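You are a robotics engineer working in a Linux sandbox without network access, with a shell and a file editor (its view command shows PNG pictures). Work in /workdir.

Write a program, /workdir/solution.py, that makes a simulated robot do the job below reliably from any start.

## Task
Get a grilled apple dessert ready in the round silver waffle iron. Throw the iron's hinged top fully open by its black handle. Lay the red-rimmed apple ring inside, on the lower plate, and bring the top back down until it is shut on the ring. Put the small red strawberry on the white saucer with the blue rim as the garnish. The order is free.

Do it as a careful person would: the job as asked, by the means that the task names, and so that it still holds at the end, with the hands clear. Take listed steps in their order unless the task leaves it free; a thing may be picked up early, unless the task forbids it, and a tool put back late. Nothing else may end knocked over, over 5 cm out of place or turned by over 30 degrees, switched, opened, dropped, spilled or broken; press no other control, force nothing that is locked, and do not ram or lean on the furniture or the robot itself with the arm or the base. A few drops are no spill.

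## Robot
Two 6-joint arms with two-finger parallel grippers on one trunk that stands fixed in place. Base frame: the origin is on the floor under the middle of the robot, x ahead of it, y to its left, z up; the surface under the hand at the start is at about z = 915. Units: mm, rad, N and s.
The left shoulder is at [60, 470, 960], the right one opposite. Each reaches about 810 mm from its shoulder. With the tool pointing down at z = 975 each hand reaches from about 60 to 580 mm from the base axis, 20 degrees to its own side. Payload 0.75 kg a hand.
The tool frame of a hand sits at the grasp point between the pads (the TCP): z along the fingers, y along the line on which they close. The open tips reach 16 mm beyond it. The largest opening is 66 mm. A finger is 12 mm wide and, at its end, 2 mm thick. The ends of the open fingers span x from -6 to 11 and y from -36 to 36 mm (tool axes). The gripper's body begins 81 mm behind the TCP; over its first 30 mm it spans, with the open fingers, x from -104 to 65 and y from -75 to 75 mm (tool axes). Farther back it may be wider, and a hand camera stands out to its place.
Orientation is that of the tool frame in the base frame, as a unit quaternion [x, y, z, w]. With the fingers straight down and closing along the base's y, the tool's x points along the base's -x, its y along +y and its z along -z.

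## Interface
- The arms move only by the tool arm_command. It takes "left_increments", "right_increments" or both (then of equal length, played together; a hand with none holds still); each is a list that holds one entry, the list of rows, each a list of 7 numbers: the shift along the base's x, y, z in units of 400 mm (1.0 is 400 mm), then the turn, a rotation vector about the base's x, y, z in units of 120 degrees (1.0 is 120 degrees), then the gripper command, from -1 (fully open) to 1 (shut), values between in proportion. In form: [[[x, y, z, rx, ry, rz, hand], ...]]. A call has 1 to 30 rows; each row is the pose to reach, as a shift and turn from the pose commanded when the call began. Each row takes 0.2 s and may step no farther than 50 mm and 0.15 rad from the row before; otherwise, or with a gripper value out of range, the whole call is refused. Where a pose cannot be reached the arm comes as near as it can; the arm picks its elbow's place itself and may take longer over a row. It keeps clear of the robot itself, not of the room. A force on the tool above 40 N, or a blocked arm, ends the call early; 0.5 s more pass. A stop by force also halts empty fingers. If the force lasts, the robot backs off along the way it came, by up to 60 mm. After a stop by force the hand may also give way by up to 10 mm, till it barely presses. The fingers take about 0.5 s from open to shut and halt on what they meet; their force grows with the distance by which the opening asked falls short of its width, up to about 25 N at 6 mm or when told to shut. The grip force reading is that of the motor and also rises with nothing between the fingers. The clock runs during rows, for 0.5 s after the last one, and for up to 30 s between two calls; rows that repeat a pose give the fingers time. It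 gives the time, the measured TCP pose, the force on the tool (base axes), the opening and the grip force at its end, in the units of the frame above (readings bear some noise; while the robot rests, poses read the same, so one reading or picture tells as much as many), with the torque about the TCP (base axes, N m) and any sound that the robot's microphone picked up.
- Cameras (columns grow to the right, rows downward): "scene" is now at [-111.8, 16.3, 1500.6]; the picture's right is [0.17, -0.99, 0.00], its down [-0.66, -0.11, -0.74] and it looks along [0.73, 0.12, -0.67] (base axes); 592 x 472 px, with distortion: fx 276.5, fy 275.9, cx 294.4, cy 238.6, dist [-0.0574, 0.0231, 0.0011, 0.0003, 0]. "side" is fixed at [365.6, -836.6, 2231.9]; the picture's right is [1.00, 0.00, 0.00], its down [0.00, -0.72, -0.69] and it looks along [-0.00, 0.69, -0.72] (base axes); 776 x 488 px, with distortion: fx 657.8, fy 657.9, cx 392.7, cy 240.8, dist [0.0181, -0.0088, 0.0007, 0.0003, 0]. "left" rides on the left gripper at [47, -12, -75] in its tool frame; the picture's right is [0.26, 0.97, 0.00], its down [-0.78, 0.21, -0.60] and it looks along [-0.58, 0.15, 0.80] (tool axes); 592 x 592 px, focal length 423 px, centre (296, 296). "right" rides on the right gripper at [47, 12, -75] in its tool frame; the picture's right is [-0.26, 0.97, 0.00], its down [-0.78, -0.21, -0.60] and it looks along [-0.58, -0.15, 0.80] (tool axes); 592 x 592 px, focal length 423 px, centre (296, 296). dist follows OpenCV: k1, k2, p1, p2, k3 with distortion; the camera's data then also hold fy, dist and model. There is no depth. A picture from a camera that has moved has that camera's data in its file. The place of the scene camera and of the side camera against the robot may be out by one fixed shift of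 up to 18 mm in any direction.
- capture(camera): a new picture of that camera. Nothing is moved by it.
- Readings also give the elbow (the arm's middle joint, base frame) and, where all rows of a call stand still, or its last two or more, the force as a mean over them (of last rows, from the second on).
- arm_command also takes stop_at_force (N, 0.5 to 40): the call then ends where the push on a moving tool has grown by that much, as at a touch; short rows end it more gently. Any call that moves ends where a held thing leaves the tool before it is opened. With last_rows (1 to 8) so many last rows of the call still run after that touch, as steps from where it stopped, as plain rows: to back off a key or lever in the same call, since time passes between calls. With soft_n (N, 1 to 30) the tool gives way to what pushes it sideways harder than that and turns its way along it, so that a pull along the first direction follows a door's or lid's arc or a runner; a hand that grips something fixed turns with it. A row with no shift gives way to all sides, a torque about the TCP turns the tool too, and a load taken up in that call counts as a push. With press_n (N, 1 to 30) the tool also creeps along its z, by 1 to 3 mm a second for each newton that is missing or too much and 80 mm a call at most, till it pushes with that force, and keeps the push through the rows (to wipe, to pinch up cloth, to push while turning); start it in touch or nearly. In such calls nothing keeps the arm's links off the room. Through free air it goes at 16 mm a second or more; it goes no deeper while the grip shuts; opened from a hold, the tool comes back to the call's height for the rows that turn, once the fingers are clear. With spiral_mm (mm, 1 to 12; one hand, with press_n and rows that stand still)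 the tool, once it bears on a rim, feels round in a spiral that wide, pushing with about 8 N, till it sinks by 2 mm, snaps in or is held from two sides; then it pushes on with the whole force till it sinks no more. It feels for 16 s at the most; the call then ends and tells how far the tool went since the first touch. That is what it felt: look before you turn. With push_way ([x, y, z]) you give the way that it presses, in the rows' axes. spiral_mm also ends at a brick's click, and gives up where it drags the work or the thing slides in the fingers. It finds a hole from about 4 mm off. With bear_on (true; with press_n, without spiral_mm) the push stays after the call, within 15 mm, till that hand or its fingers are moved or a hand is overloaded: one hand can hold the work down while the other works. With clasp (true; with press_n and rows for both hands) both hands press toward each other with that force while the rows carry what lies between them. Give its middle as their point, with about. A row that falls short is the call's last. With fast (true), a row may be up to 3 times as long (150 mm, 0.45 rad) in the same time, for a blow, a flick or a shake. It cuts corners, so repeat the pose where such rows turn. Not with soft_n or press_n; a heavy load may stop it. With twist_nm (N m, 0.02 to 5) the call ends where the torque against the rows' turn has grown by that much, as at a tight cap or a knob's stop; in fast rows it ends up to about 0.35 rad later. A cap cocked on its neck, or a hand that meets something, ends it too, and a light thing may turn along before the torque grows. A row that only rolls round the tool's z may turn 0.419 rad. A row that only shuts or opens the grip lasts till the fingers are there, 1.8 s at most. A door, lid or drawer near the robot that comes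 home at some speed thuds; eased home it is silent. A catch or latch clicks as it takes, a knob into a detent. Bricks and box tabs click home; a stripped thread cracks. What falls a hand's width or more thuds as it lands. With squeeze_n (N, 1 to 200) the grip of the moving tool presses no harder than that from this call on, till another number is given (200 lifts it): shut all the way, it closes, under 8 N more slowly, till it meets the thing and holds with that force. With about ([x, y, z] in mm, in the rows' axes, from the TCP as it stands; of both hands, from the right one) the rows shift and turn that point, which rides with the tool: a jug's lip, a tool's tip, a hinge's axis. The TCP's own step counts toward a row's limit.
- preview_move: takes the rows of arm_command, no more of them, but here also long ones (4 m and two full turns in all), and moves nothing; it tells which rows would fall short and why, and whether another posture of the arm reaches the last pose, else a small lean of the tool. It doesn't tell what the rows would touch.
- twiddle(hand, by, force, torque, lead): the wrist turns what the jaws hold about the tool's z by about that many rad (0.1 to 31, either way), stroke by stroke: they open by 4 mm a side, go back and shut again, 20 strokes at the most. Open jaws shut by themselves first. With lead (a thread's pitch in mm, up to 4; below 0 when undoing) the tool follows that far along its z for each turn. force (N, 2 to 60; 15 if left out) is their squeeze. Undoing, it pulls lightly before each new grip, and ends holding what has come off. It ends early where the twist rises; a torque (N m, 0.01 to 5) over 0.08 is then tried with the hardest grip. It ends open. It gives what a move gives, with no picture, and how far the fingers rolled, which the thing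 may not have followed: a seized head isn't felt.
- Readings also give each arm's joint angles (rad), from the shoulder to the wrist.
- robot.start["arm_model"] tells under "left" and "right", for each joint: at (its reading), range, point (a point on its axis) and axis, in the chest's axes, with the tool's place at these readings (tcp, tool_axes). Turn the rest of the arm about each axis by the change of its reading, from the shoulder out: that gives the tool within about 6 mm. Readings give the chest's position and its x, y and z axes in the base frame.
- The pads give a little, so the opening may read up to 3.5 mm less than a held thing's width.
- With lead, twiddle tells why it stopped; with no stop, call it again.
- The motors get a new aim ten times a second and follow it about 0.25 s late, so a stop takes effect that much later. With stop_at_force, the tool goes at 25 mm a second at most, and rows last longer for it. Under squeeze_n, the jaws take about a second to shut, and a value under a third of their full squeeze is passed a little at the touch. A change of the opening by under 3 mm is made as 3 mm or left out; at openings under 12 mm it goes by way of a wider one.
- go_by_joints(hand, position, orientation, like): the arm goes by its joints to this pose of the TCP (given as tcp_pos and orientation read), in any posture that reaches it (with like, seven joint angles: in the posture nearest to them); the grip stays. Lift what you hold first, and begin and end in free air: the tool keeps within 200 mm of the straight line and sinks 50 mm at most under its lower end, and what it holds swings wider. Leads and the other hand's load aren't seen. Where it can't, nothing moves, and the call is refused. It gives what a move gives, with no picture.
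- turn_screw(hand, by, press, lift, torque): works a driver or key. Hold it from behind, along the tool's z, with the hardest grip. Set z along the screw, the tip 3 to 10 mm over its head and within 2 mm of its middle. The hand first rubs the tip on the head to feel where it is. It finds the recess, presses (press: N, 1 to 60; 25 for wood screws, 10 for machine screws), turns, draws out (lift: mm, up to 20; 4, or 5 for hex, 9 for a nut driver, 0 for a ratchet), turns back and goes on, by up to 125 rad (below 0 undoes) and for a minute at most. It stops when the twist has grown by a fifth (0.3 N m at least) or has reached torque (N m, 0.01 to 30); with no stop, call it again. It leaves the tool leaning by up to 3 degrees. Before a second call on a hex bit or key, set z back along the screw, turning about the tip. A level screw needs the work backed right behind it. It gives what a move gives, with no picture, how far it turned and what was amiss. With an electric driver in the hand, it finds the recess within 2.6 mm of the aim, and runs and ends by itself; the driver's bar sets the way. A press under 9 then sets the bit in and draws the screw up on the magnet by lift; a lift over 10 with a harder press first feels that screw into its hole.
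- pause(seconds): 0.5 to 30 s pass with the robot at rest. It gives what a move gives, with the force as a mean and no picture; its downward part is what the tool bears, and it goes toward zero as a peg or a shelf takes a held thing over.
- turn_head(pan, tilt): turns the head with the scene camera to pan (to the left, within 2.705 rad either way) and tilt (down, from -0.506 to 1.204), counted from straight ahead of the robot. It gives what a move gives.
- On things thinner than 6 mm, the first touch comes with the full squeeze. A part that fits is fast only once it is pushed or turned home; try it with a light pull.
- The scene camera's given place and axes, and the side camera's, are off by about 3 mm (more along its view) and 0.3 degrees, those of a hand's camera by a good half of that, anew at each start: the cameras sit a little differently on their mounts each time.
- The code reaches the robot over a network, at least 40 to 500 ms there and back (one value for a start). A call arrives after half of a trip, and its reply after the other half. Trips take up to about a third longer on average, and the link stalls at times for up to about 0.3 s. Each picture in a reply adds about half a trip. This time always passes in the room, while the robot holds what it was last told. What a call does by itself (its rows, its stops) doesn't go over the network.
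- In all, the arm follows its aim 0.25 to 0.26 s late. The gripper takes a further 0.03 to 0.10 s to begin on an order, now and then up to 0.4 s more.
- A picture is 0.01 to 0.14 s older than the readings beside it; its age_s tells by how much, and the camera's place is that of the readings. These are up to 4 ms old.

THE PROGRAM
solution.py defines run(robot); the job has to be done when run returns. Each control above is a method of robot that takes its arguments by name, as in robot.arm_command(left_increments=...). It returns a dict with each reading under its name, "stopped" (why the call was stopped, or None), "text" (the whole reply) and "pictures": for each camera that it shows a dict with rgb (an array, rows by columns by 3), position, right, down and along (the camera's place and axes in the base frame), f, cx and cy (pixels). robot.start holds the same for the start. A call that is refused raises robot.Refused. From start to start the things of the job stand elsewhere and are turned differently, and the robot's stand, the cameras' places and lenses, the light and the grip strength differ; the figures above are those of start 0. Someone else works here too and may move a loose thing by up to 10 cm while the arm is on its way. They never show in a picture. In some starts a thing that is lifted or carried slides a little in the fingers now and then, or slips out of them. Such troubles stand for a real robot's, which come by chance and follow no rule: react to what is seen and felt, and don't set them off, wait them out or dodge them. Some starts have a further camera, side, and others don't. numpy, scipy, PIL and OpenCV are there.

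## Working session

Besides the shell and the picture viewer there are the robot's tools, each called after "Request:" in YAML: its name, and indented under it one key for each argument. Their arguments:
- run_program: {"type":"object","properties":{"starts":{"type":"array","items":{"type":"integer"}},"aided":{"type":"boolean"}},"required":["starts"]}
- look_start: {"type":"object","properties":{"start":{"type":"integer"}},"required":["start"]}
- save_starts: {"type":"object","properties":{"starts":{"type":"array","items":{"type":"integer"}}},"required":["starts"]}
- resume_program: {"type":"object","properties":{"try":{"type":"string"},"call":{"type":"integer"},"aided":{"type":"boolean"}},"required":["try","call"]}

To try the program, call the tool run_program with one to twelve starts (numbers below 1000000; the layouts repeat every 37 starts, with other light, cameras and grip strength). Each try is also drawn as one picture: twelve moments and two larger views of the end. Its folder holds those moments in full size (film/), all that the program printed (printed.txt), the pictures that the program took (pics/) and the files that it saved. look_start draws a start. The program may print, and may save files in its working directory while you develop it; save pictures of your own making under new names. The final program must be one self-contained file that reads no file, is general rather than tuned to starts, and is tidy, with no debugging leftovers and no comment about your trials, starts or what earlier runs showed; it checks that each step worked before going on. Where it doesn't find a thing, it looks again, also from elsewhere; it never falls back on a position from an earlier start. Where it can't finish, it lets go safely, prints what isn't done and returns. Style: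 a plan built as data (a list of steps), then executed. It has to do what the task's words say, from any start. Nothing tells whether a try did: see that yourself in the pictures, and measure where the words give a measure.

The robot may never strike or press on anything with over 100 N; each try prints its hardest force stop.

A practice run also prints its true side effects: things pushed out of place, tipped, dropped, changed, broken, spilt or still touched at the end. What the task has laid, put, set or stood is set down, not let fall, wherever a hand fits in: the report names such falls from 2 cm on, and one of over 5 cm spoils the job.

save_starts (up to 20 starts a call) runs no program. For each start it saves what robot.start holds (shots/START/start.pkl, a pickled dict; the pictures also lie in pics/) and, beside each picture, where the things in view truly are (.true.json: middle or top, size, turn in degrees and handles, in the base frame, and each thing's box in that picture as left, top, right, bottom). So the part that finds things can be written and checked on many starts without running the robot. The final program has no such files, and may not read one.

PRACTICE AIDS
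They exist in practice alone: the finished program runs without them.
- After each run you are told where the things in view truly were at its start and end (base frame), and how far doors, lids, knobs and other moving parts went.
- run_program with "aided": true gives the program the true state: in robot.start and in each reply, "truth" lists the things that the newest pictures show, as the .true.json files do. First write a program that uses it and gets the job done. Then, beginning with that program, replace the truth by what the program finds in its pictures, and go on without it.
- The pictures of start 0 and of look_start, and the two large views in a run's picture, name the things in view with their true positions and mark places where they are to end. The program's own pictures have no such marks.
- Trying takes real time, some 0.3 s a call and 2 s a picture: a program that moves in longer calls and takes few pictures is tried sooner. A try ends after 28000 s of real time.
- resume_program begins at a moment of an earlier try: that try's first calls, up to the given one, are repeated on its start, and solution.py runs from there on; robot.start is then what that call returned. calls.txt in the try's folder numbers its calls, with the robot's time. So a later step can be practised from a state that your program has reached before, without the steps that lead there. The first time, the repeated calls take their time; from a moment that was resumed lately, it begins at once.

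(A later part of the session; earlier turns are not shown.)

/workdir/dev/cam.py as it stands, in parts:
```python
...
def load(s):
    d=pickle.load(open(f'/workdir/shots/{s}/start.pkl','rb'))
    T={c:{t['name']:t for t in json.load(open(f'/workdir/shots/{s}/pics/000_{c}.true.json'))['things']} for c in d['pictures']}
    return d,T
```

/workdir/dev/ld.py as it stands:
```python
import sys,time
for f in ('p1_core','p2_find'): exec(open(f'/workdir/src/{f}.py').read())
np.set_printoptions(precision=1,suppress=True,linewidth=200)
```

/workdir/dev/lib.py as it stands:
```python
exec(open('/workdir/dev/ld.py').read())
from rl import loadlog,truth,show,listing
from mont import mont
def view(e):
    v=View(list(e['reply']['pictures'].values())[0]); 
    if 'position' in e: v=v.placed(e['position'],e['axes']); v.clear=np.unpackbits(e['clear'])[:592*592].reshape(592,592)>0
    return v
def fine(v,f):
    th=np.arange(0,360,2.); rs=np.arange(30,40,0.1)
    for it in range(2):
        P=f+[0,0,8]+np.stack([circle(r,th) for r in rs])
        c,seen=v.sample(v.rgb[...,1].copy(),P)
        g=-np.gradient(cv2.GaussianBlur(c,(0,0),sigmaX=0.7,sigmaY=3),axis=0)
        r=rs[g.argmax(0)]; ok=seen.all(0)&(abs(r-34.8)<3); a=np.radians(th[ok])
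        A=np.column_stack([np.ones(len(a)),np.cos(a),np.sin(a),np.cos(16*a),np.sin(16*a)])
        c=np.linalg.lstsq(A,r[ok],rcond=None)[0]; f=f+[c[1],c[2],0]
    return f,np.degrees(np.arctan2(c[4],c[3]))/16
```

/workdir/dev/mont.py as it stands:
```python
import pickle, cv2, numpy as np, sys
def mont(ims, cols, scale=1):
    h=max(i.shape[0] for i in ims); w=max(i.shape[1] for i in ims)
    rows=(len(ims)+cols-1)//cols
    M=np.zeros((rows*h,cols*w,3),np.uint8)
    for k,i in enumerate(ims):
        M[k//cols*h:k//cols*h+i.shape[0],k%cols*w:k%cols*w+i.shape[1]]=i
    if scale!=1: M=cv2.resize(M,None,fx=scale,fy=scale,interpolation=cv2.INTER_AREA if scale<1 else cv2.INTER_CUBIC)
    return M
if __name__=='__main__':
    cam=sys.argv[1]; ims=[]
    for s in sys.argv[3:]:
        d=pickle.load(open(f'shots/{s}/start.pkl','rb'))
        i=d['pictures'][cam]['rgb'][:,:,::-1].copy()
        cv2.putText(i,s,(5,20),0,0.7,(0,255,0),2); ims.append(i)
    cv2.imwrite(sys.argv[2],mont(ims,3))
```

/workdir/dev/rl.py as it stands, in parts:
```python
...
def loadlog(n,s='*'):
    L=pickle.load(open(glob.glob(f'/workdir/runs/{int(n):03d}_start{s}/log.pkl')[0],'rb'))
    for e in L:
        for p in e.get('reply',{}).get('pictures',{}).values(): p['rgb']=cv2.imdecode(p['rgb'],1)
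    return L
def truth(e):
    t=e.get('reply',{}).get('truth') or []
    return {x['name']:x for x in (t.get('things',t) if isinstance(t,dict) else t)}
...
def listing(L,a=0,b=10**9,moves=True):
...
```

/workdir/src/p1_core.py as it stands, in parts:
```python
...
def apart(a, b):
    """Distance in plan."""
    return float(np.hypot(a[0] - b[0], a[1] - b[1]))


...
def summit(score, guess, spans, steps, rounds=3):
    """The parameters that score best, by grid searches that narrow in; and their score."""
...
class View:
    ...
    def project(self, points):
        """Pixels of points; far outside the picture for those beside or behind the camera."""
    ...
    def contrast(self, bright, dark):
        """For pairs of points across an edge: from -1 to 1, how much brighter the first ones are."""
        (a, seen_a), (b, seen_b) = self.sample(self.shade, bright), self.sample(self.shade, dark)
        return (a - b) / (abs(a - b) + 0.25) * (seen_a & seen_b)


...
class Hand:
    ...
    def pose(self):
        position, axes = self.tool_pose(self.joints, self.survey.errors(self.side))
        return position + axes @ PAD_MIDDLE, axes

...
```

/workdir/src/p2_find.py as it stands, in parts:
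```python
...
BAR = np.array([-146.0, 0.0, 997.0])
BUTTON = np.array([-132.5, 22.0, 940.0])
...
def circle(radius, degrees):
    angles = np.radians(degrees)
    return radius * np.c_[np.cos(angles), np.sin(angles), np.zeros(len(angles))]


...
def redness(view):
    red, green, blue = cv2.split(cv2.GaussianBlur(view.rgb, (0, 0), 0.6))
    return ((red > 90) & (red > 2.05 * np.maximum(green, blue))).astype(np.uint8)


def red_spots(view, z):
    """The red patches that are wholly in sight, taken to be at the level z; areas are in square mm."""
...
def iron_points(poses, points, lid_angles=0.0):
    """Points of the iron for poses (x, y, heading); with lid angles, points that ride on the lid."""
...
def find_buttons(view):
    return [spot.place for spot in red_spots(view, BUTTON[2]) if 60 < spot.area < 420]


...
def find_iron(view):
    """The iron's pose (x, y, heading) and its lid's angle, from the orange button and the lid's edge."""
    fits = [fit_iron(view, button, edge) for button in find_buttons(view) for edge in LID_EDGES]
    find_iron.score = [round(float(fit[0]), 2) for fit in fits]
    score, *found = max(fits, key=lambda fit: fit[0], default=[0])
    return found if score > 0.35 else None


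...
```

```bash
cd /workdir/dev; cat > b1.py <<'E'
exec(open("lib.py").read())
L=loadlog(12,19)
for i in (136,137,138,140,141,142,143): print(i,L[i]['reply']['t'],L[i]['reply'].get('heard'),list(L[i]['reply']['pictures']),truth(L[i]).get('apple ring'))
for s in (0,4):
    L=loadlog(12,s)
    i0=[i for i,e in enumerate(L) if e.get('tag')=='ring held'][0]
    listing(L,i0-1,i0+14)
E
python3 b1.py
```

```text
136 183.7 None [] {'name': 'apple ring', 'centre': [396.0, -17.0, 933.0], 'size': [72.0, 68.0, 8.0], 'yaw': 93.0, 'tilt': 0, 'foot_top_z': [928.0, 937.0]}
137 185.6 None [] {'name': 'apple ring', 'centre': [380.0, 5.0, 1011.0], 'size': [72.0, 68.0, 8.0], 'yaw': 93.0, 'tilt': 0, 'foot_top_z': [1007.0, 1015.0]}
138 188.5 thud, thud [] {'name': 'apple ring', 'centre': [30.0, 316.0, 207.0], 'size': [72.0, 68.0, 8.0], 'yaw': 42.0, 'tilt': 14, 'foot_top_z': [193.0, 221.0]}
140 189.9 thud [] {'name': 'apple ring', 'centre': [-318.0, 563.0, 4.0], 'size': [72.0, 68.0, 8.0], 'yaw': 108.0, 'tilt': 0, 'foot_top_z': [0.0, 8.0]}
141 192.2 None [] {'name': 'apple ring', 'centre': [-318.0, 563.0, 4.0], 'size': [72.0, 68.0, 8.0], 'yaw': 108.0, 'tilt': 0, 'foot_top_z': [0.0, 8.0]}
142 193.6 None [] {'name': 'apple ring', 'centre': [-318.0, 563.0, 4.0], 'size': [72.0, 68.0, 8.0], 'yaw': 108.0, 'tilt': 0, 'foot_top_z': [0.0, 8.0]}
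143 196.3 None [] {'name': 'apple ring', 'centre': [-318.0, 563.0, 4.0], 'size': [72.0, 68.0, 8.0], 'yaw': 108.0, 'tilt': 0, 'foot_top_z': [0.0, 8.0]}
115 l w 62.0 3.1 
116 pic left ring held lid 99.3 I[553,510,957] R[454,296,919] B[342,-53,939] S[342,-52,927]
117 l  [432. 315. 947.] err [0.6 0.7 0.3] F [  0.  -0. -10.] w 61.2 
118 l  [ 435.  313. 1024.] err [-0.4  0.   0.6] F [ -1.   1. -10.] w 61.2 
119 l  [ 491.  512. 1025.] err [-0.3 -0.1 -2.8] F [-18.  -2.  -7.] w 61.2 
120 pic left look True [ 0.5 -0.3  0.1  0.   0.2 -0. ] lid 99.3 I[553,510,957] R[515,510,1009] B[342,-53,939] S[342,-52,927]
121 # button []
122 l  [ 531.  513. 1009.] err [-0.5 -0.  -2.8] F [-20.  -0.  -6.] w 61.2 
123 pic left over lid 99.3 I[553,510,957] R[554,510,992]t1 B[342,-53,939] S[342,-52,927]
124 l  [531. 513. 995.] err [-0.6 -0.  -3.7] F [4. 1. 7.] w 61.2 
125 pic left down lid 99.3 I[553,510,957] R[553,510,977]t1 B[342,-53,939] S[342,-52,927]
126 l w 65.9 0.0 
127 l  [ 519.  512. 1053.] err [-0.  -1.   0.7] F [ -1.   0. -10.] w 65.9 
128 l  [ 519.  511. 1085.] err [-0.  -0.2 -0.8] F [-20.  -1. -10.] w 65.9 
129 l  [ 309.  473. 1185.] err [-0.3 -0.3  1.4] F [11.  0.  9.] w 65.9 
130 pic left look True [-0.1  0.3 -0.2 -0.1 -0.2  0. ] lid 99.3 I[553,510,957] R[553,510,970] B[342,-53,939] S[342,-52,927]
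241 l w 62.7 3.5 
242 pic left ring held lid 100.0 I[611,365,957]y-98.0 R[395,205,919] B[477,-258,939] S[475,-261,927]
243 l  [374. 217. 948.] err [-1.9 -1.7 -0.8] F [ -0.  -0. -10.] w 62.7 
244 l  [ 377.  216. 1025.] err [-1.9 -1.6 -0.4] F [-1. -1. -9.] w 62.7 
245 l  [ 550.  375. 1025.] err [-1.   1.6 -0.1] F [-21.   3.  -9.] w 62.7 
246 pic left look True [-0.2  1.2  1.6  0.3 -0.  -0.2] lid 100.0 I[611,365,957]y-98.0 R[569,372,1010]t1 B[477,-258,939] S[475,-261,927]
247 # button []
248 l  [ 590.  370. 1009.] err [-0.   1.1 -1.3] F [-26.   4.  -8.] w 62.7 
249 pic left over lid 100.0 I[611,365,957]y-98.0 R[610,365,992]t1 B[477,-258,939] S[475,-261,927]
250 l  [590. 370. 995.] err [-1.  -0.8 -4.7] F [ 7. -1.  7.] w 62.7 
251 pic left down lid 100.0 I[611,365,957]y-98.0 R[609,363,974]t1 B[477,-258,939] S[475,-261,927]
252 l w 65.8 0.1 
253 l  [ 576.  372. 1053.] err [ 0.3  0.  -1.5] F [ -1.   1. -10.] w 65.8 
254 l  [ 562.  375. 1085.] err [-0.9 -0.2  0.6] F [ -2.   0. -10.] w 65.8 
255 l  [ 365.  358. 1185.] err [-0.7  0.9  3.1] F [15. -5. 11.] w 65.8 
256 pic left look True [ 1.3 -0.8 -1.6 -0.4  0.1  0.1] lid 100.0 I[611,365,957]y-98.0 R[609,363,970] B[477,-258,939] S[475,-261,927]
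```

```bash
cd /workdir/dev; cat > b1.py <<'E'
exec(open("lib.py").read())
L=loadlog(12,19)
rows=np.array(L[138]['args']['left_increments'][0])
open('/workdir/solution.py','w').write(f'''
import numpy as np
from scipy.spatial.transform import Rotation as R
ROWS=np.array({rows.tolist()})
def run(robot):
    base=np.zeros(7)
    for a in range(0,len(ROWS),2):
        part=ROWS[a:a+2].copy()
        part[:,:3]-=base[:3]
        part[:,3:6]=(R.from_rotvec(part[:,3:6]*np.radians(120))*R.from_rotvec(base[3:6]*np.radians(120)).inv()).as_rotvec()/np.radians(120)
        base=ROWS[min(a+1,len(ROWS)-1)]
        r=robot.arm_command(left_increments=[part.tolist()])
        t=r['truth']; t=t.get('things',t) if isinstance(t,dict) else t
        g=[x for x in t if x['name']=='apple ring']
        print(r['t'],r['left_tcp_pos'],r['left_width'],r['left_gripper_force'],g and (g[0]['centre'],g[0]['tilt'],g[0]['yaw']),r.get('heard'),r['stopped'])
        if r['stopped']: break
''')
E
python3 b1.py
```

```text
(no output)
```

Request:
resume_program:
  try: "012_start19"
  call: 111
  aided: true

```text
start 19: the program ran to its end; ended at 189 s after 2 calls; force stops 0; side effects: apple ring was dropped, not set down; apple ring was let fall 5 cm into its place; picture: runs/013_start19/film.png
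truly, at the start (base frame, mm): waffle iron lid middle [543.0, 260.0, 1001.0], turned to -0.0 degrees (shut 0.0, open 100.0); apple ring middle [453.0, -134.0, 919.0], turned 92.0 degrees; hulled strawberry middle [387.0, -48.0, 930.0], turned -152.0 degrees; china saucer middle [363.0, -311.0, 927.0], turned 55.0 degrees; waffle iron power button middle [421.0, 282.0, 940.0], slid to -0.0 (shut 0.0, open 3.0); corn cup middle [587.0, -491.0, 953.0], turned -140.0 degrees; waffle iron middle [553.0, 260.0, 957.0], turned -90.0 degrees; spice drawer middle [490.0, -575.0, 777.0], slid to 0.0 (shut 0.0, open 384.0); frother start button middle [606.0, -710.0, 946.0], slid to -0.0 (shut 0.0, open 3.0); popper power button middle [654.0, -258.0, 984.0], slid to -0.0 (shut 0.0, open 3.0)
truly, at the end (base frame, mm): waffle iron lid middle [690.0, 260.0, 1108.0], turned to 99.6 degrees (shut 0.0, open 100.0); apple ring middle [380.0, 151.0, 919.0], turned -148.0 degrees; waffle iron top [550.0, 260.0, 966.0], turned -90.0 degrees; hulled strawberry middle [366.0, -309.0, 939.0], turned -177.0 degrees; china saucer middle [363.0, -311.0, 927.0], turned 55.0 degrees; waffle iron power button middle [421.0, 282.0, 940.0], slid to -0.0 (shut 0.0, open 3.0); waffle iron middle [553.0, 260.0, 957.0], turned -90.0 degrees; candle drawer middle [490.0, 175.0, 777.0], slid to 0.0 (shut 0.0, open 384.0); popper power button middle [654.0, -258.0, 984.0], slid to -0.0 (shut 0.0, open 3.0); waffle iron cord middle [794.0, 236.0, 963.0]; corn cup middle [587.0, -491.0, 953.0], turned -140.0 degrees
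truly, parts that move: waffle iron lid turns from 0 (shut) to 100 (open) degrees: -0 at the start, -0 to 99.6 on the way, 99.6 at the end; waffle iron power button slides from 0 (shut) to 3 (open) mm: -0 at the start, -0 to -0 on the way, -0 at the end; spice drawer slides from 0 (shut) to 384 (open) mm: 0 at the start, 0 to 0 on the way, 0 at the end; frother start button slides from 0 (shut) to 3 (open) mm: -0 at the start, -0 to -0 on the way, -0 at the end; popper power button slides from 0 (shut) to 3 (open) mm: -0 at the start, -0 to -0 on the way, -0 at the end; candle drawer slides from 0 (shut) to 384 (open) mm: 0 at the start, 0 to 0 on the way, 0 at the end; popper hood turns from 0 (shut) to 110 (open) degrees: -0 at the start, -0 to -0 on the way, -0 at the end
186.6 [374.0, 28.9, 1025.8] 61.9 3.4 ([385.0, 17.0, 1009.0], 0, 95.0) None None
188.7 [390.1, 59.6, 1025.5] 44.6 0.1 ([380.0, 151.0, 919.0], 0, -148.0) None stopped in row 2 (left hand): the held thing left the tool; the commanded pose is now the measured one
```

```bash
cd /workdir/dev; cat ld.py; cat t2.py | head -40; ls ../shots | tr '\n' ' '; cat > b2.py <<'E'
exec(open("lib.py").read())
import json,os
for s in sorted(int(x) for x in os.listdir('/workdir/shots')):
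    T={}
    for f in glob.glob(f'/workdir/shots/{s}/**/*.true.json',recursive=True):
        t=json.load(open(f)); t=t.get('things',t) if isinstance(t,dict) else t
        T.update({x['name']:x for x in t})
    g=lambda n:np.array(T[n]['centre'])
    I,R_,B,S=g('waffle iron'),g('apple ring'),g('hulled strawberry'),g('china saucer')
    bar=iron_points([I[0]-3,I[1],T['waffle iron']['yaw']+90],BAR,100)[0,0]
    seg=np.linspace(B,S,30)
    print(s,'I',I[:2],T['waffle iron']['yaw'],'bar',round(apart(bar,[60,470])),'R',R_[:2],'B',B[:2],'S',S[:2],'path-iron',round(min(apart(p,I) for p in seg)))
E
python3 b2.py
```

```text
import sys,time
for f in ('p1_core','p2_find'): exec(open(f'/workdir/src/{f}.py').read())
np.set_printoptions(precision=1,suppress=True,linewidth=200)
exec(open('ld.py').read())
from cam import load
for s in range(40):
    d,T=load(s); A={}
    for c in T: A.update(T[c])
    v=View(d['pictures']['scene']); t=time.time()
    o=[]
    for f,n in ((find_ring,'apple ring'),(find_berry,'hulled strawberry'),(find_saucer,'china saucer'),((lambda v:(find_iron(v) or [None])[0]),'waffle iron')):
        r=f(v); o.append(None if r is None else (r-[*A[n]['centre'][:2],0])[:2 if n!='waffle iron' else 3])
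    print(s,*o,find_iron.score,round(time.time()-t,1))
0 1 10 11 12 13 14 15 16 17 18 19 2 20 21 22 23 24 25 26 27 28 29 3 30 31 32 33 34 35 36 37 38 39 4 5 6 7 8 9 Traceback (most recent call last):
  File "/workdir/dev/b2.py", line 5, in <module>
    for f in glob.glob(f'/workdir/shots/{s}/**/*.true.json',recursive=True):
             ^^^^
NameError: name 'glob' is not defined. Did you forget to import 'glob'?
```

```bash
cd /workdir/dev; sed -i 's/import json,os/import json,os,glob/' b2.py; python3 b2.py
```

```text
0 I [553. 510.] -90.0 bar 649 R [453. 296.] B [341. 114.] S [342. -52.] path-iron 449
1 I [553. 310.] -90.0 bar 668 R [322. 144.] B [396. -15.] S [ 343. -324.] path-iron 361
2 I [553. 310.] -90.0 bar 668 R [465.   7.] B [332. -34.] S [ 460. -204.] path-iron 409
3 I [553. 610.] -90.0 bar 663 R [474. 285.] B [283. 144.] S [460.  86.] path-iron 527
4 I [603. 360.] -90.0 bar 707 R [391. 211.] B [421. -53.] S [ 477. -266.] path-iron 451
5 I [553. 210.] -90.0 bar 698 R [416. -12.] B [ 435. -158.] S [ 357. -331.] path-iron 386
6 I [553. 260.] -90.0 bar 681 R [420.  45.] B [ 502. -151.] S [ 326. -213.] path-iron 414
7 I [603. 360.] -90.0 bar 707 R [491.  69.] B [356.  90.] S [ 418. -288.] path-iron 366
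8 I [553. 310.] -90.0 bar 668 R [464. 117.] B [ 324. -212.] S [ 498. -144.] path-iron 457
9 I [553. 260.] -90.0 bar 681 R [447.  89.] B [492. -48.] S [ 437. -241.] path-iron 314
10 I [553. 260.] -90.0 bar 681 R [ 439. -109.] B [ 321. -184.] S [ 388. -381.] path-iron 501
11 I [553. 310.] -90.0 bar 668 R [349. 128.] B [ 367. -130.] S [ 469. -273.] path-iron 478
12 I [553. 310.] -90.0 bar 668 R [482.  20.] B [355. -74.] S [ 396. -303.] path-iron 432
13 I [553. 310.] -90.0 bar 668 R [308. -35.] B [424. -24.] S [ 425. -287.] path-iron 358
14 I [553. 310.] -90.0 bar 668 R [364.  11.] B [488. -29.] S [ 362. -186.] path-iron 345
15 I [553. 210.] -90.0 bar 698 R [308. -96.] B [ 392. -152.] S [ 461. -359.] path-iron 396
16 I [553. 360.] -90.0 bar 657 R [313. 222.] B [306.  50.] S [ 404. -297.] path-iron 396
17 I [553. 410.] -90.0 bar 651 R [366. 190.] B [447.  42.] S [ 385. -170.] path-iron 383
18 I [603. 360.] -90.0 bar 707 R [410. 175.] B [382. -28.] S [ 527. -152.] path-iron 447
19 I [553. 260.] -90.0 bar 681 R [ 453. -134.] B [387. -48.] S [ 363. -311.] path-iron 350
20 I [553. 410.] -90.0 bar 651 R [320. 187.] B [460.  64.] S [436. -74.] path-iron 358
21 I [603. 460.] -90.0 bar 698 R [376. 194.] B [389.  57.] S [537. -83.] path-iron 456
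22 I [553. 210.] -90.0 bar 698 R [411.  49.] B [ 337. -156.] S [ 409. -367.] path-iron 425
23 I [553. 310.] -90.0 bar 668 R [416.  77.] B [465. -90.] S [ 353. -288.] path-iron 410
24 I [553. 310.] -90.0 bar 668 R [503.  95.] B [416.  33.] S [ 476. -145.] path-iron 309
25 I [553. 410.] -90.0 bar 651 R [441. 126.] B [317. 145.] S [ 434. -151.] path-iron 355
26 I [603. 360.] -90.0 bar 707 R [366. 143.] B [523.  24.] S [ 470. -163.] path-iron 345
27 I [553. 310.] -90.0 bar 668 R [302.  39.] B [ 396. -107.] S [ 405. -301.] path-iron 446
28 I [553. 310.] -90.0 bar 668 R [367.  75.] B [474. -94.] S [ 389. -277.] path-iron 412
29 I [553. 310.] -90.0 bar 668 R [341. 184.] B [472. -87.] S [ 377. -352.] path-iron 405
30 I [553. 210.] -90.0 bar 698 R [356. -52.] B [ 450. -185.] S [ 456. -311.] path-iron 408
31 I [603. 360.] -90.0 bar 707 R [535. 149.] B [351. -25.] S [ 420. -204.] path-iron 460
32 I [553. 260.] -90.0 bar 681 R [358. 138.] B [ 504. -136.] S [ 329. -252.] path-iron 399
33 I [553. 310.] -90.0 bar 668 R [311.  40.] B [485. -64.] S [ 428. -249.] path-iron 380
34 I [553. 310.] -90.0 bar 668 R [425.  33.] B [351.  -9.] S [ 380. -332.] path-iron 378
35 I [603. 360.] -90.0 bar 707 R [558. 152.] B [359.  74.] S [484. -53.] path-iron 376
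36 I [553. 310.] -90.0 bar 668 R [339.  32.] B [ 475. -130.] S [ 441. -272.] path-iron 447
37 I [553. 510.] -90.0 bar 649 R [453. 296.] B [341. 114.] S [342. -52.] path-iron 449
38 I [553. 310.] -90.0 bar 668 R [322. 144.] B [396. -15.] S [ 343. -324.] path-iron 361
39 I [553. 310.] -90.0 bar 668 R [465.   7.] B [332. -34.] S [ 460. -204.] path-iron 409
```

```bash
cd /workdir/dev; cat > b3.py <<'E'
exec(open("lib.py").read())
for s in (0,19,4):
    L=loadlog(12,s); pose=None
    print('---',s)
    for i,e in enumerate(L):
        if 'pose' in e and e.get('side','left')=='left' and (e['kind']!='capture' or e['args']['camera']=='left'): pose=e['pose']
        if e.get('tag','').split(' ')[0] in('gripped','swung','turned','released'):
            T=truth(e)
            if 'waffle iron lid' not in T or 'waffle iron' not in T: print(i,e['tag']); continue
            I=T['waffle iron']; a=T['waffle iron lid']['now']
            bar=iron_points([I['centre'][0]-3,I['centre'][1],I['yaw']+90],BAR,a)[0,0]
            r=[x for x in L[:i] if x['kind']=='arm_command'][-1]['reply']
            print(i,e['tag'],'lid',a,I['centre'],'tilt',I['tilt'],I['yaw'],'bar in tool',(bar-pose[0])@pose[1],'pitch',round(-np.degrees(np.arcsin(pose[1][2,2]))),'w',r['left_width'],'F',r['left_wrist_force'])
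E
python3 b3.py
```

```text
--- 0
57 gripped lid -0.0 [553.0, 510.0, 957.0] tilt 0 -90.0 bar in tool [ 4.1 -0.3  6. ] pitch 38 w 17.9 F [-8.5, -1.4, 0.5]
59 swung 52.0 lid 50.9 [553.0, 510.0, 957.0] tilt 0 -90.0 bar in tool [5.6 2.5 3.6] pitch 48 w 17.9 F [-17.2, -4.3, -10.6]
62 turned lid 52.1 [553.0, 510.0, 957.0] tilt 0 -90.0 bar in tool [4.4 3.5 5.8] pitch 10 w 23.0 F [14.2, 4.5, 4.1]
64 gripped lid 52.3 [553.0, 510.0, 957.0] tilt 0 -90.0 bar in tool [4.3 2.9 6.4] pitch 10 w 17.9 F [8.9, 2.1, 0.0]
66 swung 94.0 lid 93.1 [553.0, 510.0, 957.0] tilt 0 -90.0 bar in tool [ 6.2 -0.2  1.2] pitch 10 w 17.6 F [-20.2, -5.1, -6.9]
68 released lid 93.1 [553.0, 510.0, 957.0] tilt 0 -90.0 bar in tool [ 6.2 -0.2  1.2] pitch 10 w 36.3 F [-2.9, -1.2, -2.0]
77 gripped lid 92.9 [553.0, 510.0, 957.0] tilt 0 -90.0 bar in tool [ 8.1 -2.3  1.6] pitch 10 w 17.9 F [16.2, 1.9, 4.4]
79 swung 101.5 lid 100.0 [553.0, 510.0, 958.0] tilt 0 -90.0 bar in tool [ 7.7 -0.3 -0.5] pitch 10 w 17.6 F [-24.3, -5.7, -3.4]
81 released lid 99.3 [553.0, 510.0, 957.0] tilt 0 -90.0 bar in tool [ 8.2 -0.3 -3.6] pitch 10 w 35.9 F [-4.9, -2.0, -3.2]
145 gripped lid 98.9 [553.0, 510.0, 957.0] tilt 0 -90.0 bar in tool [ 7.5 -2.9  0. ] pitch 11 w 17.6 F [12.3, 1.9, 2.3]
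147 swung 52.0 lid 50.5 [553.0, 510.0, 957.0] tilt 0 -90.0 bar in tool [ 6.7  0.5 -6.2] pitch 11 w 14.4 F [20.5, 3.0, 1.9]
150 turned lid 52.1 [553.0, 510.0, 957.0] tilt 0 -90.0 bar in tool [5.2 4.8 5.4] pitch 48 w 23.8 F [-16.9, -3.7, -16.3]
152 gripped lid 52.9 [553.0, 510.0, 957.0] tilt 0 -90.0 bar in tool [5.2 1.2 5.7] pitch 48 w 17.9 F [-10.5, -1.9, -0.7]
154 swung 0.5 lid 0.7 [553.0, 510.0, 957.0] tilt 0 -90.0 bar in tool [4.5 2.5 2.9] pitch 38 w 17.6 F [4.8, -0.6, 4.6]
156 released lid -0.0 [553.0, 510.0, 957.0] tilt 0 -90.0 bar in tool [4.2 4.9 4.7] pitch 38 w 35.5 F [-0.5, -1.8, -0.8]
--- 19
61 gripped lid -0.0 [553.0, 260.0, 957.0] tilt 0 -90.0 bar in tool [0.4 3.7 9.5] pitch 38 w 17.8 F [-6.7, 4.5, 2.3]
63 swung 52.0 lid 50.6 [553.0, 260.0, 957.0] tilt 0 -90.0 bar in tool [1.7 0.9 7.4] pitch 49 w 17.8 F [-17.2, 12.4, -16.0]
66 turned lid 50.3 [553.0, 260.0, 957.0] tilt 0 -90.0 bar in tool [ 1.2 -3.   2.4] pitch 3 w 23.4 F [1.7, -2.0, 4.4]
68 gripped lid 50.5 [553.0, 260.0, 957.0] tilt 0 -90.0 bar in tool [ 1.3 -2.4  3.1] pitch 3 w 15.4 F [1.3, -2.0, 2.5]
70 swung 94.0 lid 90.8 [553.0, 260.0, 957.0] tilt 0 -90.0 bar in tool [ 1.8  0.1 -3.7] pitch 3 w 14.2 F [-19.7, 9.8, -5.0]
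72 released lid 90.8 [553.0, 260.0, 957.0] tilt 0 -90.0 bar in tool [ 1.8  0.1 -3.7] pitch 3 w 36.2 F [-7.4, 3.3, -0.6]
81 gripped lid 90.7 [553.0, 260.0, 957.0] tilt 0 -90.0 bar in tool [ 4.  -0.2  1.2] pitch 0 w 15.2 F [0.1, 0.5, -0.3]
83 swung 101.5 lid 99.4 [553.0, 260.0, 957.0] tilt 0 -90.0 bar in tool [ 3.4 -0.2  0.6] pitch 1 w 15.0 F [-19.7, 10.8, -0.2]
85 released lid 99.5 [553.0, 260.0, 957.0] tilt 0 -90.0 bar in tool [ 3.4 -0.3  1. ] pitch 1 w 35.8 F [-15.8, 11.5, -2.5]
--- 4
79 gripped lid -0.0 [603.0, 360.0, 957.0] tilt 0 -90.0 bar in tool [-0.4  1.3  6. ] pitch 38 w 17.8 F [-2.1, 1.4, 3.9]
81 swung 52.0 lid 50.8 [603.0, 360.0, 957.0] tilt 0 -90.0 bar in tool [-1.1 -2.4  3.2] pitch 48 w 17.8 F [-21.5, 6.8, -14.9]
84 turned lid 51.2 [603.0, 360.0, 957.0] tilt 0 -90.0 bar in tool [ 1.9 -0.2  0.9] pitch -13 w 23.1 F [1.6, 0.0, 5.1]
86 gripped lid 51.2 [603.0, 360.0, 957.0] tilt 0 -90.0 bar in tool [ 1.9 -0.2  0.9] pitch -13 w 17.8 F [2.0, 1.2, 3.1]
88 swung 94.0 lid 91.2 [603.0, 360.0, 957.0] tilt 0 -90.0 bar in tool [ 1.9  2.7 -5.5] pitch -14 w 15.0 F [-22.4, 4.4, -3.9]
90 released lid 91.8 [603.0, 360.0, 957.0] tilt 0 -90.0 bar in tool [ 1.8  2.  -2.9] pitch -14 w 35.4 F [-19.0, 4.3, -1.5]
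101 gripped lid 93.2 [603.0, 360.0, 957.0] tilt 0 -90.0 bar in tool [0.2 1.2 5.7] pitch -14 w 17.8 F [-17.6, 4.0, 0.1]
103 swung 101.5 lid 100.0 [603.0, 360.0, 958.0] tilt 1 -90.0 bar in tool [ 0.8  5.4 -0.5] pitch -14 w 17.8 F [-26.8, 3.4, -0.4]
105 released lid 100.0 [603.0, 360.0, 958.0] tilt 1 -90.0 bar in tool [ 0.8  5.4 -0.5] pitch -14 w 35.4 F [-15.8, 2.7, -0.3]
119 gripped lid 63.2 [603.0, 360.0, 957.0] tilt 0 -90.0 bar in tool [-9.9  2.7  4. ] pitch -14 w 17.8 F [-12.6, 1.8, -0.4]
121 swung 94.0 lid 94.2 [603.0, 360.0, 957.0] tilt 0 -90.0 bar in tool [-9.2  2.7 -1.6] pitch -14 w 17.2 F [-23.6, 2.6, -5.5]
123 released lid 94.7 [603.0, 360.0, 957.0] tilt 0 -90.0 bar in tool [-9.4  2.   0.5] pitch -14 w 36.1 F [-18.7, 3.2, -2.6]
131 gripped lid 95.1 [603.0, 360.0, 957.0] tilt 0 -90.0 bar in tool [-0.8  4.   7.2] pitch -14 w 17.8 F [-11.6, 1.2, -0.2]
133 swung 101.5 lid 100.0 [605.0, 360.0, 960.0] tilt 3 -90.0 bar in tool [ 0.4 10.6 -5.9] pitch -14 w 17.8 F [-27.4, 1.9, -0.6]
135 released lid 100.0 [605.0, 360.0, 960.0] tilt 3 -90.0 bar in tool [ 0.4 10.6 -5.9] pitch -14 w 35.4 F [-17.4, 1.2, 0.4]
149 gripped lid 61.6 [603.0, 360.0, 957.0] tilt 0 -90.0 bar in tool [-8.1  1.4  0.6] pitch -14 w 17.6 F [-13.8, 3.4, -0.5]
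151 swung 94.0 lid 92.6 [603.0, 360.0, 957.0] tilt 0 -90.0 bar in tool [-7.8  2.6 -5.5] pitch -14 w 15.0 F [-23.7, 3.1, -2.9]
153 released lid 93.6 [603.0, 360.0, 957.0] tilt 0 -90.0 bar in tool [-8.2  1.3 -1.3] pitch -14 w 35.9 F [-7.9, -0.2, 1.4]
162 gripped lid 94.5 [603.0, 360.0, 957.0] tilt 0 -90.0 bar in tool [ 1.4 -0.7  7.8] pitch -14 w 17.8 F [9.1, -2.1, 0.7]
164 swung 101.5 lid 100.0 [604.0, 360.0, 960.0] tilt 2 -90.0 bar in tool [ 2.4  9.9 -3.8] pitch -13 w 17.8 F [-28.2, 2.9, 0.2]
166 released lid 100.0 [605.0, 360.0, 960.0] tilt 3 -90.0 bar in tool [ 2.3  9.7 -2.8] pitch -13 w 35.6 F [-16.6, 1.1, 0.7]
179 gripped lid -0.0 [603.0, 360.0, 957.0] tilt 0 -90.0 bar in tool [-2.3  1.3  7.1] pitch 38 w 17.8 F [-3.9, 2.8, 0.3]
181 swung 52.0 lid 50.6 [603.0, 360.0, 957.0] tilt 0 -90.0 bar in tool [-1.8 -2.9  4.6] pitch 49 w 17.8 F [-22.0, 8.2, -14.1]
184 turned lid 48.8 [603.0, 360.0, 957.0] tilt 0 -90.0 bar in tool [ 2.5 -2.  -6.6] pitch -13 w 23.1 F [1.6, 1.3, 4.5]
186 gripped lid 48.8 [603.0, 360.0, 957.0] tilt 0 -90.0 bar in tool [ 2.5 -2.  -6.6] pitch -13 w 14.7 F [3.3, -1.4, 3.6]
188 swung 94.0 lid 88.3 [611.0, 365.0, 958.0] tilt 0 -98.0 bar in tool [  2.7   2.9 -13.9] pitch -14 w 13.4 F [-21.4, 8.2, -1.6]
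190 released lid 88.3 [611.0, 365.0, 957.0] tilt 0 -98.0 bar in tool [  2.7   2.9 -13.9] pitch -14 w 36.1 F [-0.9, -0.4, 0.3]
199 gripped lid 87.2 [611.0, 365.0, 957.0] tilt 0 -98.0 bar in tool [0.1 2.4 1.7] pitch -14 w 17.8 F [-17.3, 3.7, -0.1]
201 swung 101.5 lid 98.2 [611.0, 365.0, 957.0] tilt 0 -98.0 bar in tool [-0.9  2.7 -0.7] pitch -14 w 17.6 F [-25.1, 2.5, -0.3]
203 released lid 100.0 [611.0, 365.0, 957.0] tilt 0 -98.0 bar in tool [-2.5 -0.5  6.5] pitch -14 w 35.4 F [-16.3, 1.0, 0.4]
272 gripped lid 100.0 [612.0, 365.0, 958.0] tilt 0 -98.0 bar in tool [ 0.5  1.3 -2.2] pitch -14 w 17.4 F [-4.1, 1.5, 3.5]
274 swung 52.0 lid 50.2 [611.0, 365.0, 957.0] tilt 0 -98.0 bar in tool [ 3.   2.3 -9.6] pitch -13 w 14.3 F [19.5, -7.4, -2.5]
277 turned lid 51.2 [611.0, 365.0, 957.0] tilt 0 -98.0 bar in tool [ 2.5 -6.1 -1.8] pitch 49 w 23.8 F [-21.7, 6.5, -19.5]
279 gripped lid 52.0 [611.0, 365.0, 957.0] tilt 0 -98.0 bar in tool [ 2.5 -2.6 -1.6] pitch 49 w 17.6 F [-14.8, 5.0, -7.2]
281 swung 0.5 lid 1.7 [609.0, 366.0, 957.0] tilt 0 -98.0 bar in tool [ 4.5 -3.2 -3.6] pitch 38 w 15.4 F [10.0, -3.5, 6.2]
283 released lid -0.0 [609.0, 366.0, 957.0] tilt 0 -98.0 bar in tool [ 3.7 -9.3  0.8] pitch 38 w 36.3 F [1.1, 0.0, 1.3]
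```

```bash
cd /workdir/dev; cat > b1.py <<'E'
exec(open("lib.py").read())
L0=loadlog(12,0); L=loadlog(12,4)
listing(L,20,44)
v=view(L[40]); print([ (s.place,round(s.area),round(s.slimness,2)) for s in red_spots(v,937)])
b=truth(L[40])['hulled strawberry']['centre']; u=v.project(b).astype(int)
crop=cv2.resize(v.rgb[u[1]-20:u[1]+20,u[0]-20:u[0]+20,::-1].astype(np.uint8),(592,592),interpolation=cv2.INTER_NEAREST)
m=cv2.resize(redness(v)[u[1]-20:u[1]+20,u[0]-20:u[0]+20]*255,(592,592),interpolation=cv2.INTER_NEAREST)
ims=[list(e['reply']['pictures'].values())[0]['rgb'][:,:,::-1].copy() for e in (L0[120],L[246])]+[crop,cv2.cvtColor(m,cv2.COLOR_GRAY2BGR)]
cv2.imwrite('m1.png',mont(ims,4,0.6))
E
python3 b1.py
```

```text
20 r  [418. -58. 963.] err [1.4 0.9 2.6] F [-1.  1. -7.] w 48.0 
21 r  [418. -58. 963.] err [-0.  -1.1 -0.6] F [16. 20.  3.] w 48.0 
22 r  [422. -53. 934.] err [-0.8  0.5 -0.1] F [4. 2. 6.] w 48.0 
23 r w 28.8 4.7 
24 pic right berry held lid -0.0 R[391,211,919] B[420,-52,930] S[477,-266,927]
25 r  [419. -56. 946.] err [-0.   0.2 -1.7] F [ 0. -0. -8.] w 28.6 
26 r  [421. -53. 991.] err [ 0.4  0.7 -2. ] F [-15. -18.  -7.] w 28.6 
27 r  [ 476. -262.  994.] err [0.8 1.2 1.3] F [15.  8.  1.] w 28.6 
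28 pic right look True [-0.6 -0.3  1.  -0.1  0.1 -0.1] lid -0.0 R[391,211,919] B[477,-261,993] S[477,-266,927]
29 # saucer [ 480.1 -263.6  915. ]
30 r  [ 479. -264.  957.] err [-0.1 -1.1  1.6] F [1. 1. 5.] w 28.6 
31 pic right over lid -0.0 R[391,211,919] B[480,-264,955] S[477,-266,927]
32 r  [ 479. -264.  943.] err [-0.9  0.2 -1.1] F [2. 0. 6.] w 28.6 
33 pic right down lid -0.0 R[391,211,919] B[479,-263,939] S[477,-266,927]
34 r w 47.5 0.0 
35 r  [ 468. -269. 1001.] err [1.2 0.1 0.4] F [ 1. -0. -8.] w 47.7 
36 r  [ 469. -269. 1085.] err [-0.2  0.1 -0.6] F [-14.  -8. -10.] w 47.7 
37 r  [ 220. -540. 1180.] err [-2.4  0.4  5.8] F [ 2.  2. -7.] w 47.7 
38 pic scene  lid -0.0 R[391,211,919] B[477,-258,939] S[475,-261,927]
39 # search {'saucer': array([ 477.3, -259. ,  915. ])}
40 pic scene  lid -0.0 R[391,211,919] B[477,-258,939] S[475,-261,927]
41 # search {'strawberry': None}
42 l  [ 320.  600. 1185.] err [ 0.2 -1.6 -0.4] F [-12.  -7. -14.] w 66.0 
43 pic left look True [-1.   0.1  1.  -0.1  0.1 -0. ] lid -0.0 I[603,360,957] R[391,211,919] B[477,-258,939] S[475,-261,927]
44 # search {'strawberry': None}
[(array([ 654.1, -395.9,  937. ]), 4470, np.float64(1.72)), (array([483.9, 392. , 937. ]), 254, np.float64(1.12)), (array([ 480.1, -252.9,  937. ]), 413, np.float64(1.07))]
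```

View /workdir/dev/m1.png

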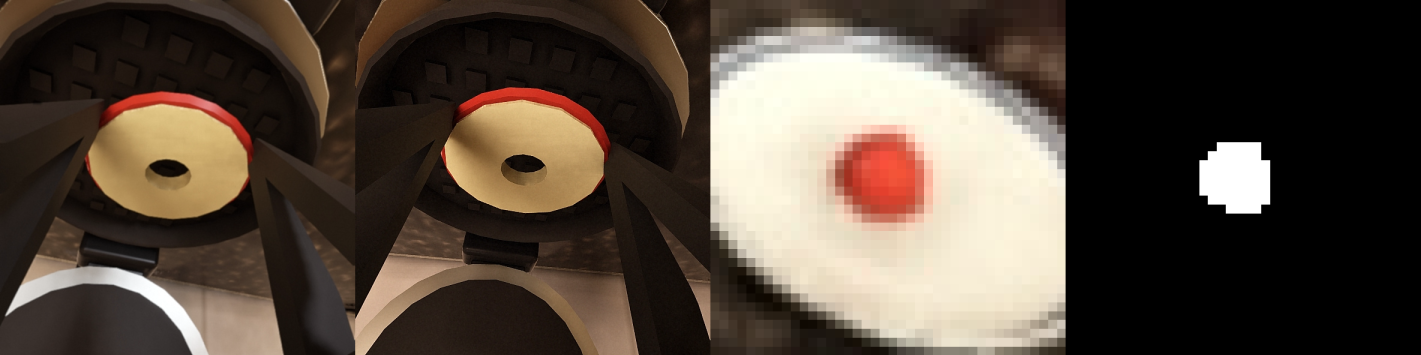

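```bash
cd /workdir/dev; cat > b4.py <<'E'
exec(open("lib.py").read())
from cam import load
V=[]
for s in (0,4,15,19):
    L=loadlog(12,s)
    for i,e in enumerate(L):
        if e['kind']=='note' and e['text'].startswith('iron ['):
            c=L[i-1]; T=truth(c)
            I=T['waffle iron']; a=T['waffle iron lid']['now']
            v=view(c); f=find_iron(v); tp=np.array([I['centre'][0]-3,I['centre'][1],I['yaw']+90])
            b=find_buttons(v); tb=iron_points(tp,BUTTON)[0,0]
            print(s,i,a,f[0]-tp,round(f[1],1),find_iron.score,[x-tb for x in b])
            if abs(a)<1 and len([1 for x in V if x[2]==s])<2: V.append((v,tp,s))
for v,tp,s in V:
    def score(t):
        o=[]
        for dx,dy,r in t:
            br,dk=(np.array([dx,dy,1005])+circle(r+sd*1.5,np.linspace(-120,120,60)) for sd in (-1,1))
            o.append(v.contrast(iron_points(tp,br),iron_points(tp,dk)).mean())
        return np.array(o)
    print(s,summit(score,[0,0,101],[9,6,6],[1.5,1.5,1.5],rounds=2))
L=loadlog(12,0); c=[L[i-1] for i,e in enumerate(L) if e['kind']=='note' and e['text'].startswith('iron [')][0]
ims=[]
for v,tp,s in V[::2]:
    im=v.rgb[:,:,::-1].astype(np.uint8).copy()
    for p in v.project(iron_points(tp,np.vstack([np.array([0.5,0,1005])+circle(101,np.linspace(-120,120,40)),BUTTON,BAR]))[0]): cv2.circle(im,tuple(int(x) for x in p),1,(0,255,0),-1)
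    ims.append(im[80:480,100:500])
cv2.imwrite('m1.png',mont(ims,4,0.9))
E
python3 b4.py
```

```text
0 48 -0.0 [ 0.1  4.6 -0.1] 0.0 [0.68, 0.19] [array([3.4, 4.5, 0. ])]
0 86 99.3 [4.1 4.6 0.3] 99.3 [0.06, 0.72] [array([2.9, 4.1, 0. ])]
0 89 99.3 [3.7 4.9 0.3] 99.8 [0.11, 0.05, 0.06, 0.68] [array([  -5.8, -228.2,    0. ]), array([2.9, 4.1, 0. ])]
0 131 99.3 [4.2 4.8 0.3] 99.3 [0.07, 0.73] [array([3.1, 4.3, 0. ])]
0 135 99.3 [4.5 4.7 0.3] 99.3 [0.07, 0.72] [array([3.1, 4.3, 0. ])]
0 161 -0.0 [-0.2  4.4 -0.1] 0.0 [0.68, 0.19] [array([3.2, 4.3, 0. ])]
4 70 -0.0 [-0.9  0.5 -0.4] 0.0 [0.66, 0.15] [array([4.9, 0.9, 0. ])]
4 110 63.1 [ 6.1 12.1  5.1] 68.0 [0.09, 0.4] [array([4.7, 0.5, 0. ])]
4 140 61.4 [ 3.6 11.3  4.8] 66.4 [0.1, 0.38] [array([4.5, 0.5, 0. ])]
4 171 -0.0 [-1.5  0.2 -0.2] 0.0 [0.64, 0.2] [array([4.6, 0.4, 0. ])]
4 208 100.0 [4.9 0.5 0.3] 98.2 [0.08, 0.65] [array([ 4.6, -0.2,  0. ])]
4 211 100.0 [4.8 0.3 0.3] 97.6 [0.12, 0.69] [array([ 4.5, -0.4,  0. ])]
4 257 100.0 [6.4 1.  0.6] 98.7 [0.11, 0.69] [array([5.4, 0.4, 0. ])]
4 261 100.0 [6.1 0.7 0.4] 97.6 [0.12, 0.68] [array([5.5, 0.4, 0. ])]
4 288 -0.0 [-0.6  0.9 -0.3] 0.0 [0.66, 0.16] [array([ 5., -0.,  0.])]
15 44 -0.0 [ 5.3  4.  -0.1] 0.0 [0.68, 0.16] [array([8.7, 3.9, 0. ])]
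15 53 -0.0 [6.1 4.3 0.1] 0.0 [0.68, 0.16] [array([9.4, 4.1, 0. ])]
15 61 -0.0 [ 6.3  4.  -0.2] 0.0 [0.68, 0.17] [array([9.7, 4.2, 0. ])]
15 69 -0.0 [6.6 4.4 0. ] 0.0 [0.68, 0.16] [array([9.9, 4.4, 0. ])]
15 77 -0.0 [6.9 4.4 0. ] 0.0 [0.69, 0.17] [array([9.9, 4.4, 0. ])]
15 85 -0.0 [ 6.9  4.4 -0.1] 0.0 [0.68, 0.16] [array([9.9, 4.3, 0. ])]
15 93 -0.0 [ 6.7  4.3 -0.1] 0.0 [0.69, 0.16] [array([9.7, 4.2, 0. ])]
19 44 -0.0 [-5.5 -1.  -0.2] 0.0 [0.68, 0.18] [array([-1.1, -0.8,  0. ])]
19 53 -0.0 [-5.8 -1.  -0.4] 0.0 [0.67, 0.17] [array([-1.3, -0.7,  0. ])]
19 90 99.6 [ 0.6 -1.   0.1] 98.0 [0.07, 0.67] [array([-1.1, -0.6,  0. ])]
19 93 99.6 [ 0.2 -0.6  0. ] 98.7 [0.09, 0.72] [array([-1.1, -0.6,  0. ])]
19 146 99.6 [ 1.  -0.6  0.2] 98.9 [0.06, 0.71] [array([-1.1, -0.4,  0. ])]
19 183 99.6 [ 1.9 -0.6  0.3] 98.9 [0.06, 0.68] [array([-0.9, -0.4,  0. ])]
19 219 99.6 [ 1.6 -0.2  0.2] 99.1 [0.07, 0.7] [array([-0.8, -0.4,  0. ])]
19 255 99.6 [ 1.2 -0.5  0.2] 98.9 [0.08, 0.73] [array([-0.9, -0.3,  0. ])]
19 291 99.6 [ 1.1 -0.3  0.2] 99.1 [0.07, 0.73] [array([-1. , -0.5,  0. ])]
19 327 99.6 [ 1.4 -0.2  0.2] 99.1 [0.06, 0.72] [array([-1. , -0.4,  0. ])]
0 (array([ -0.5,   4.5, 101. ]), np.float32(0.6885856))
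0 (array([ -1. ,   4.5, 101. ]), np.float32(0.6942756))
4 (array([ -1. ,   0.5, 100.5]), np.float32(0.7663265))
4 (array([ -1.,   0., 100.]), np.float32(0.7584839))
15 (array([  4.5,   4. , 101. ]), np.float32(0.68822366))
15 (array([  5.5,   4. , 101. ]), np.float32(0.6916787))
19 (array([ -6.,  -1., 101.]), np.float32(0.7243229))
19 (array([ -6.5,  -1. , 101. ]), np.float32(0.71838266))
```

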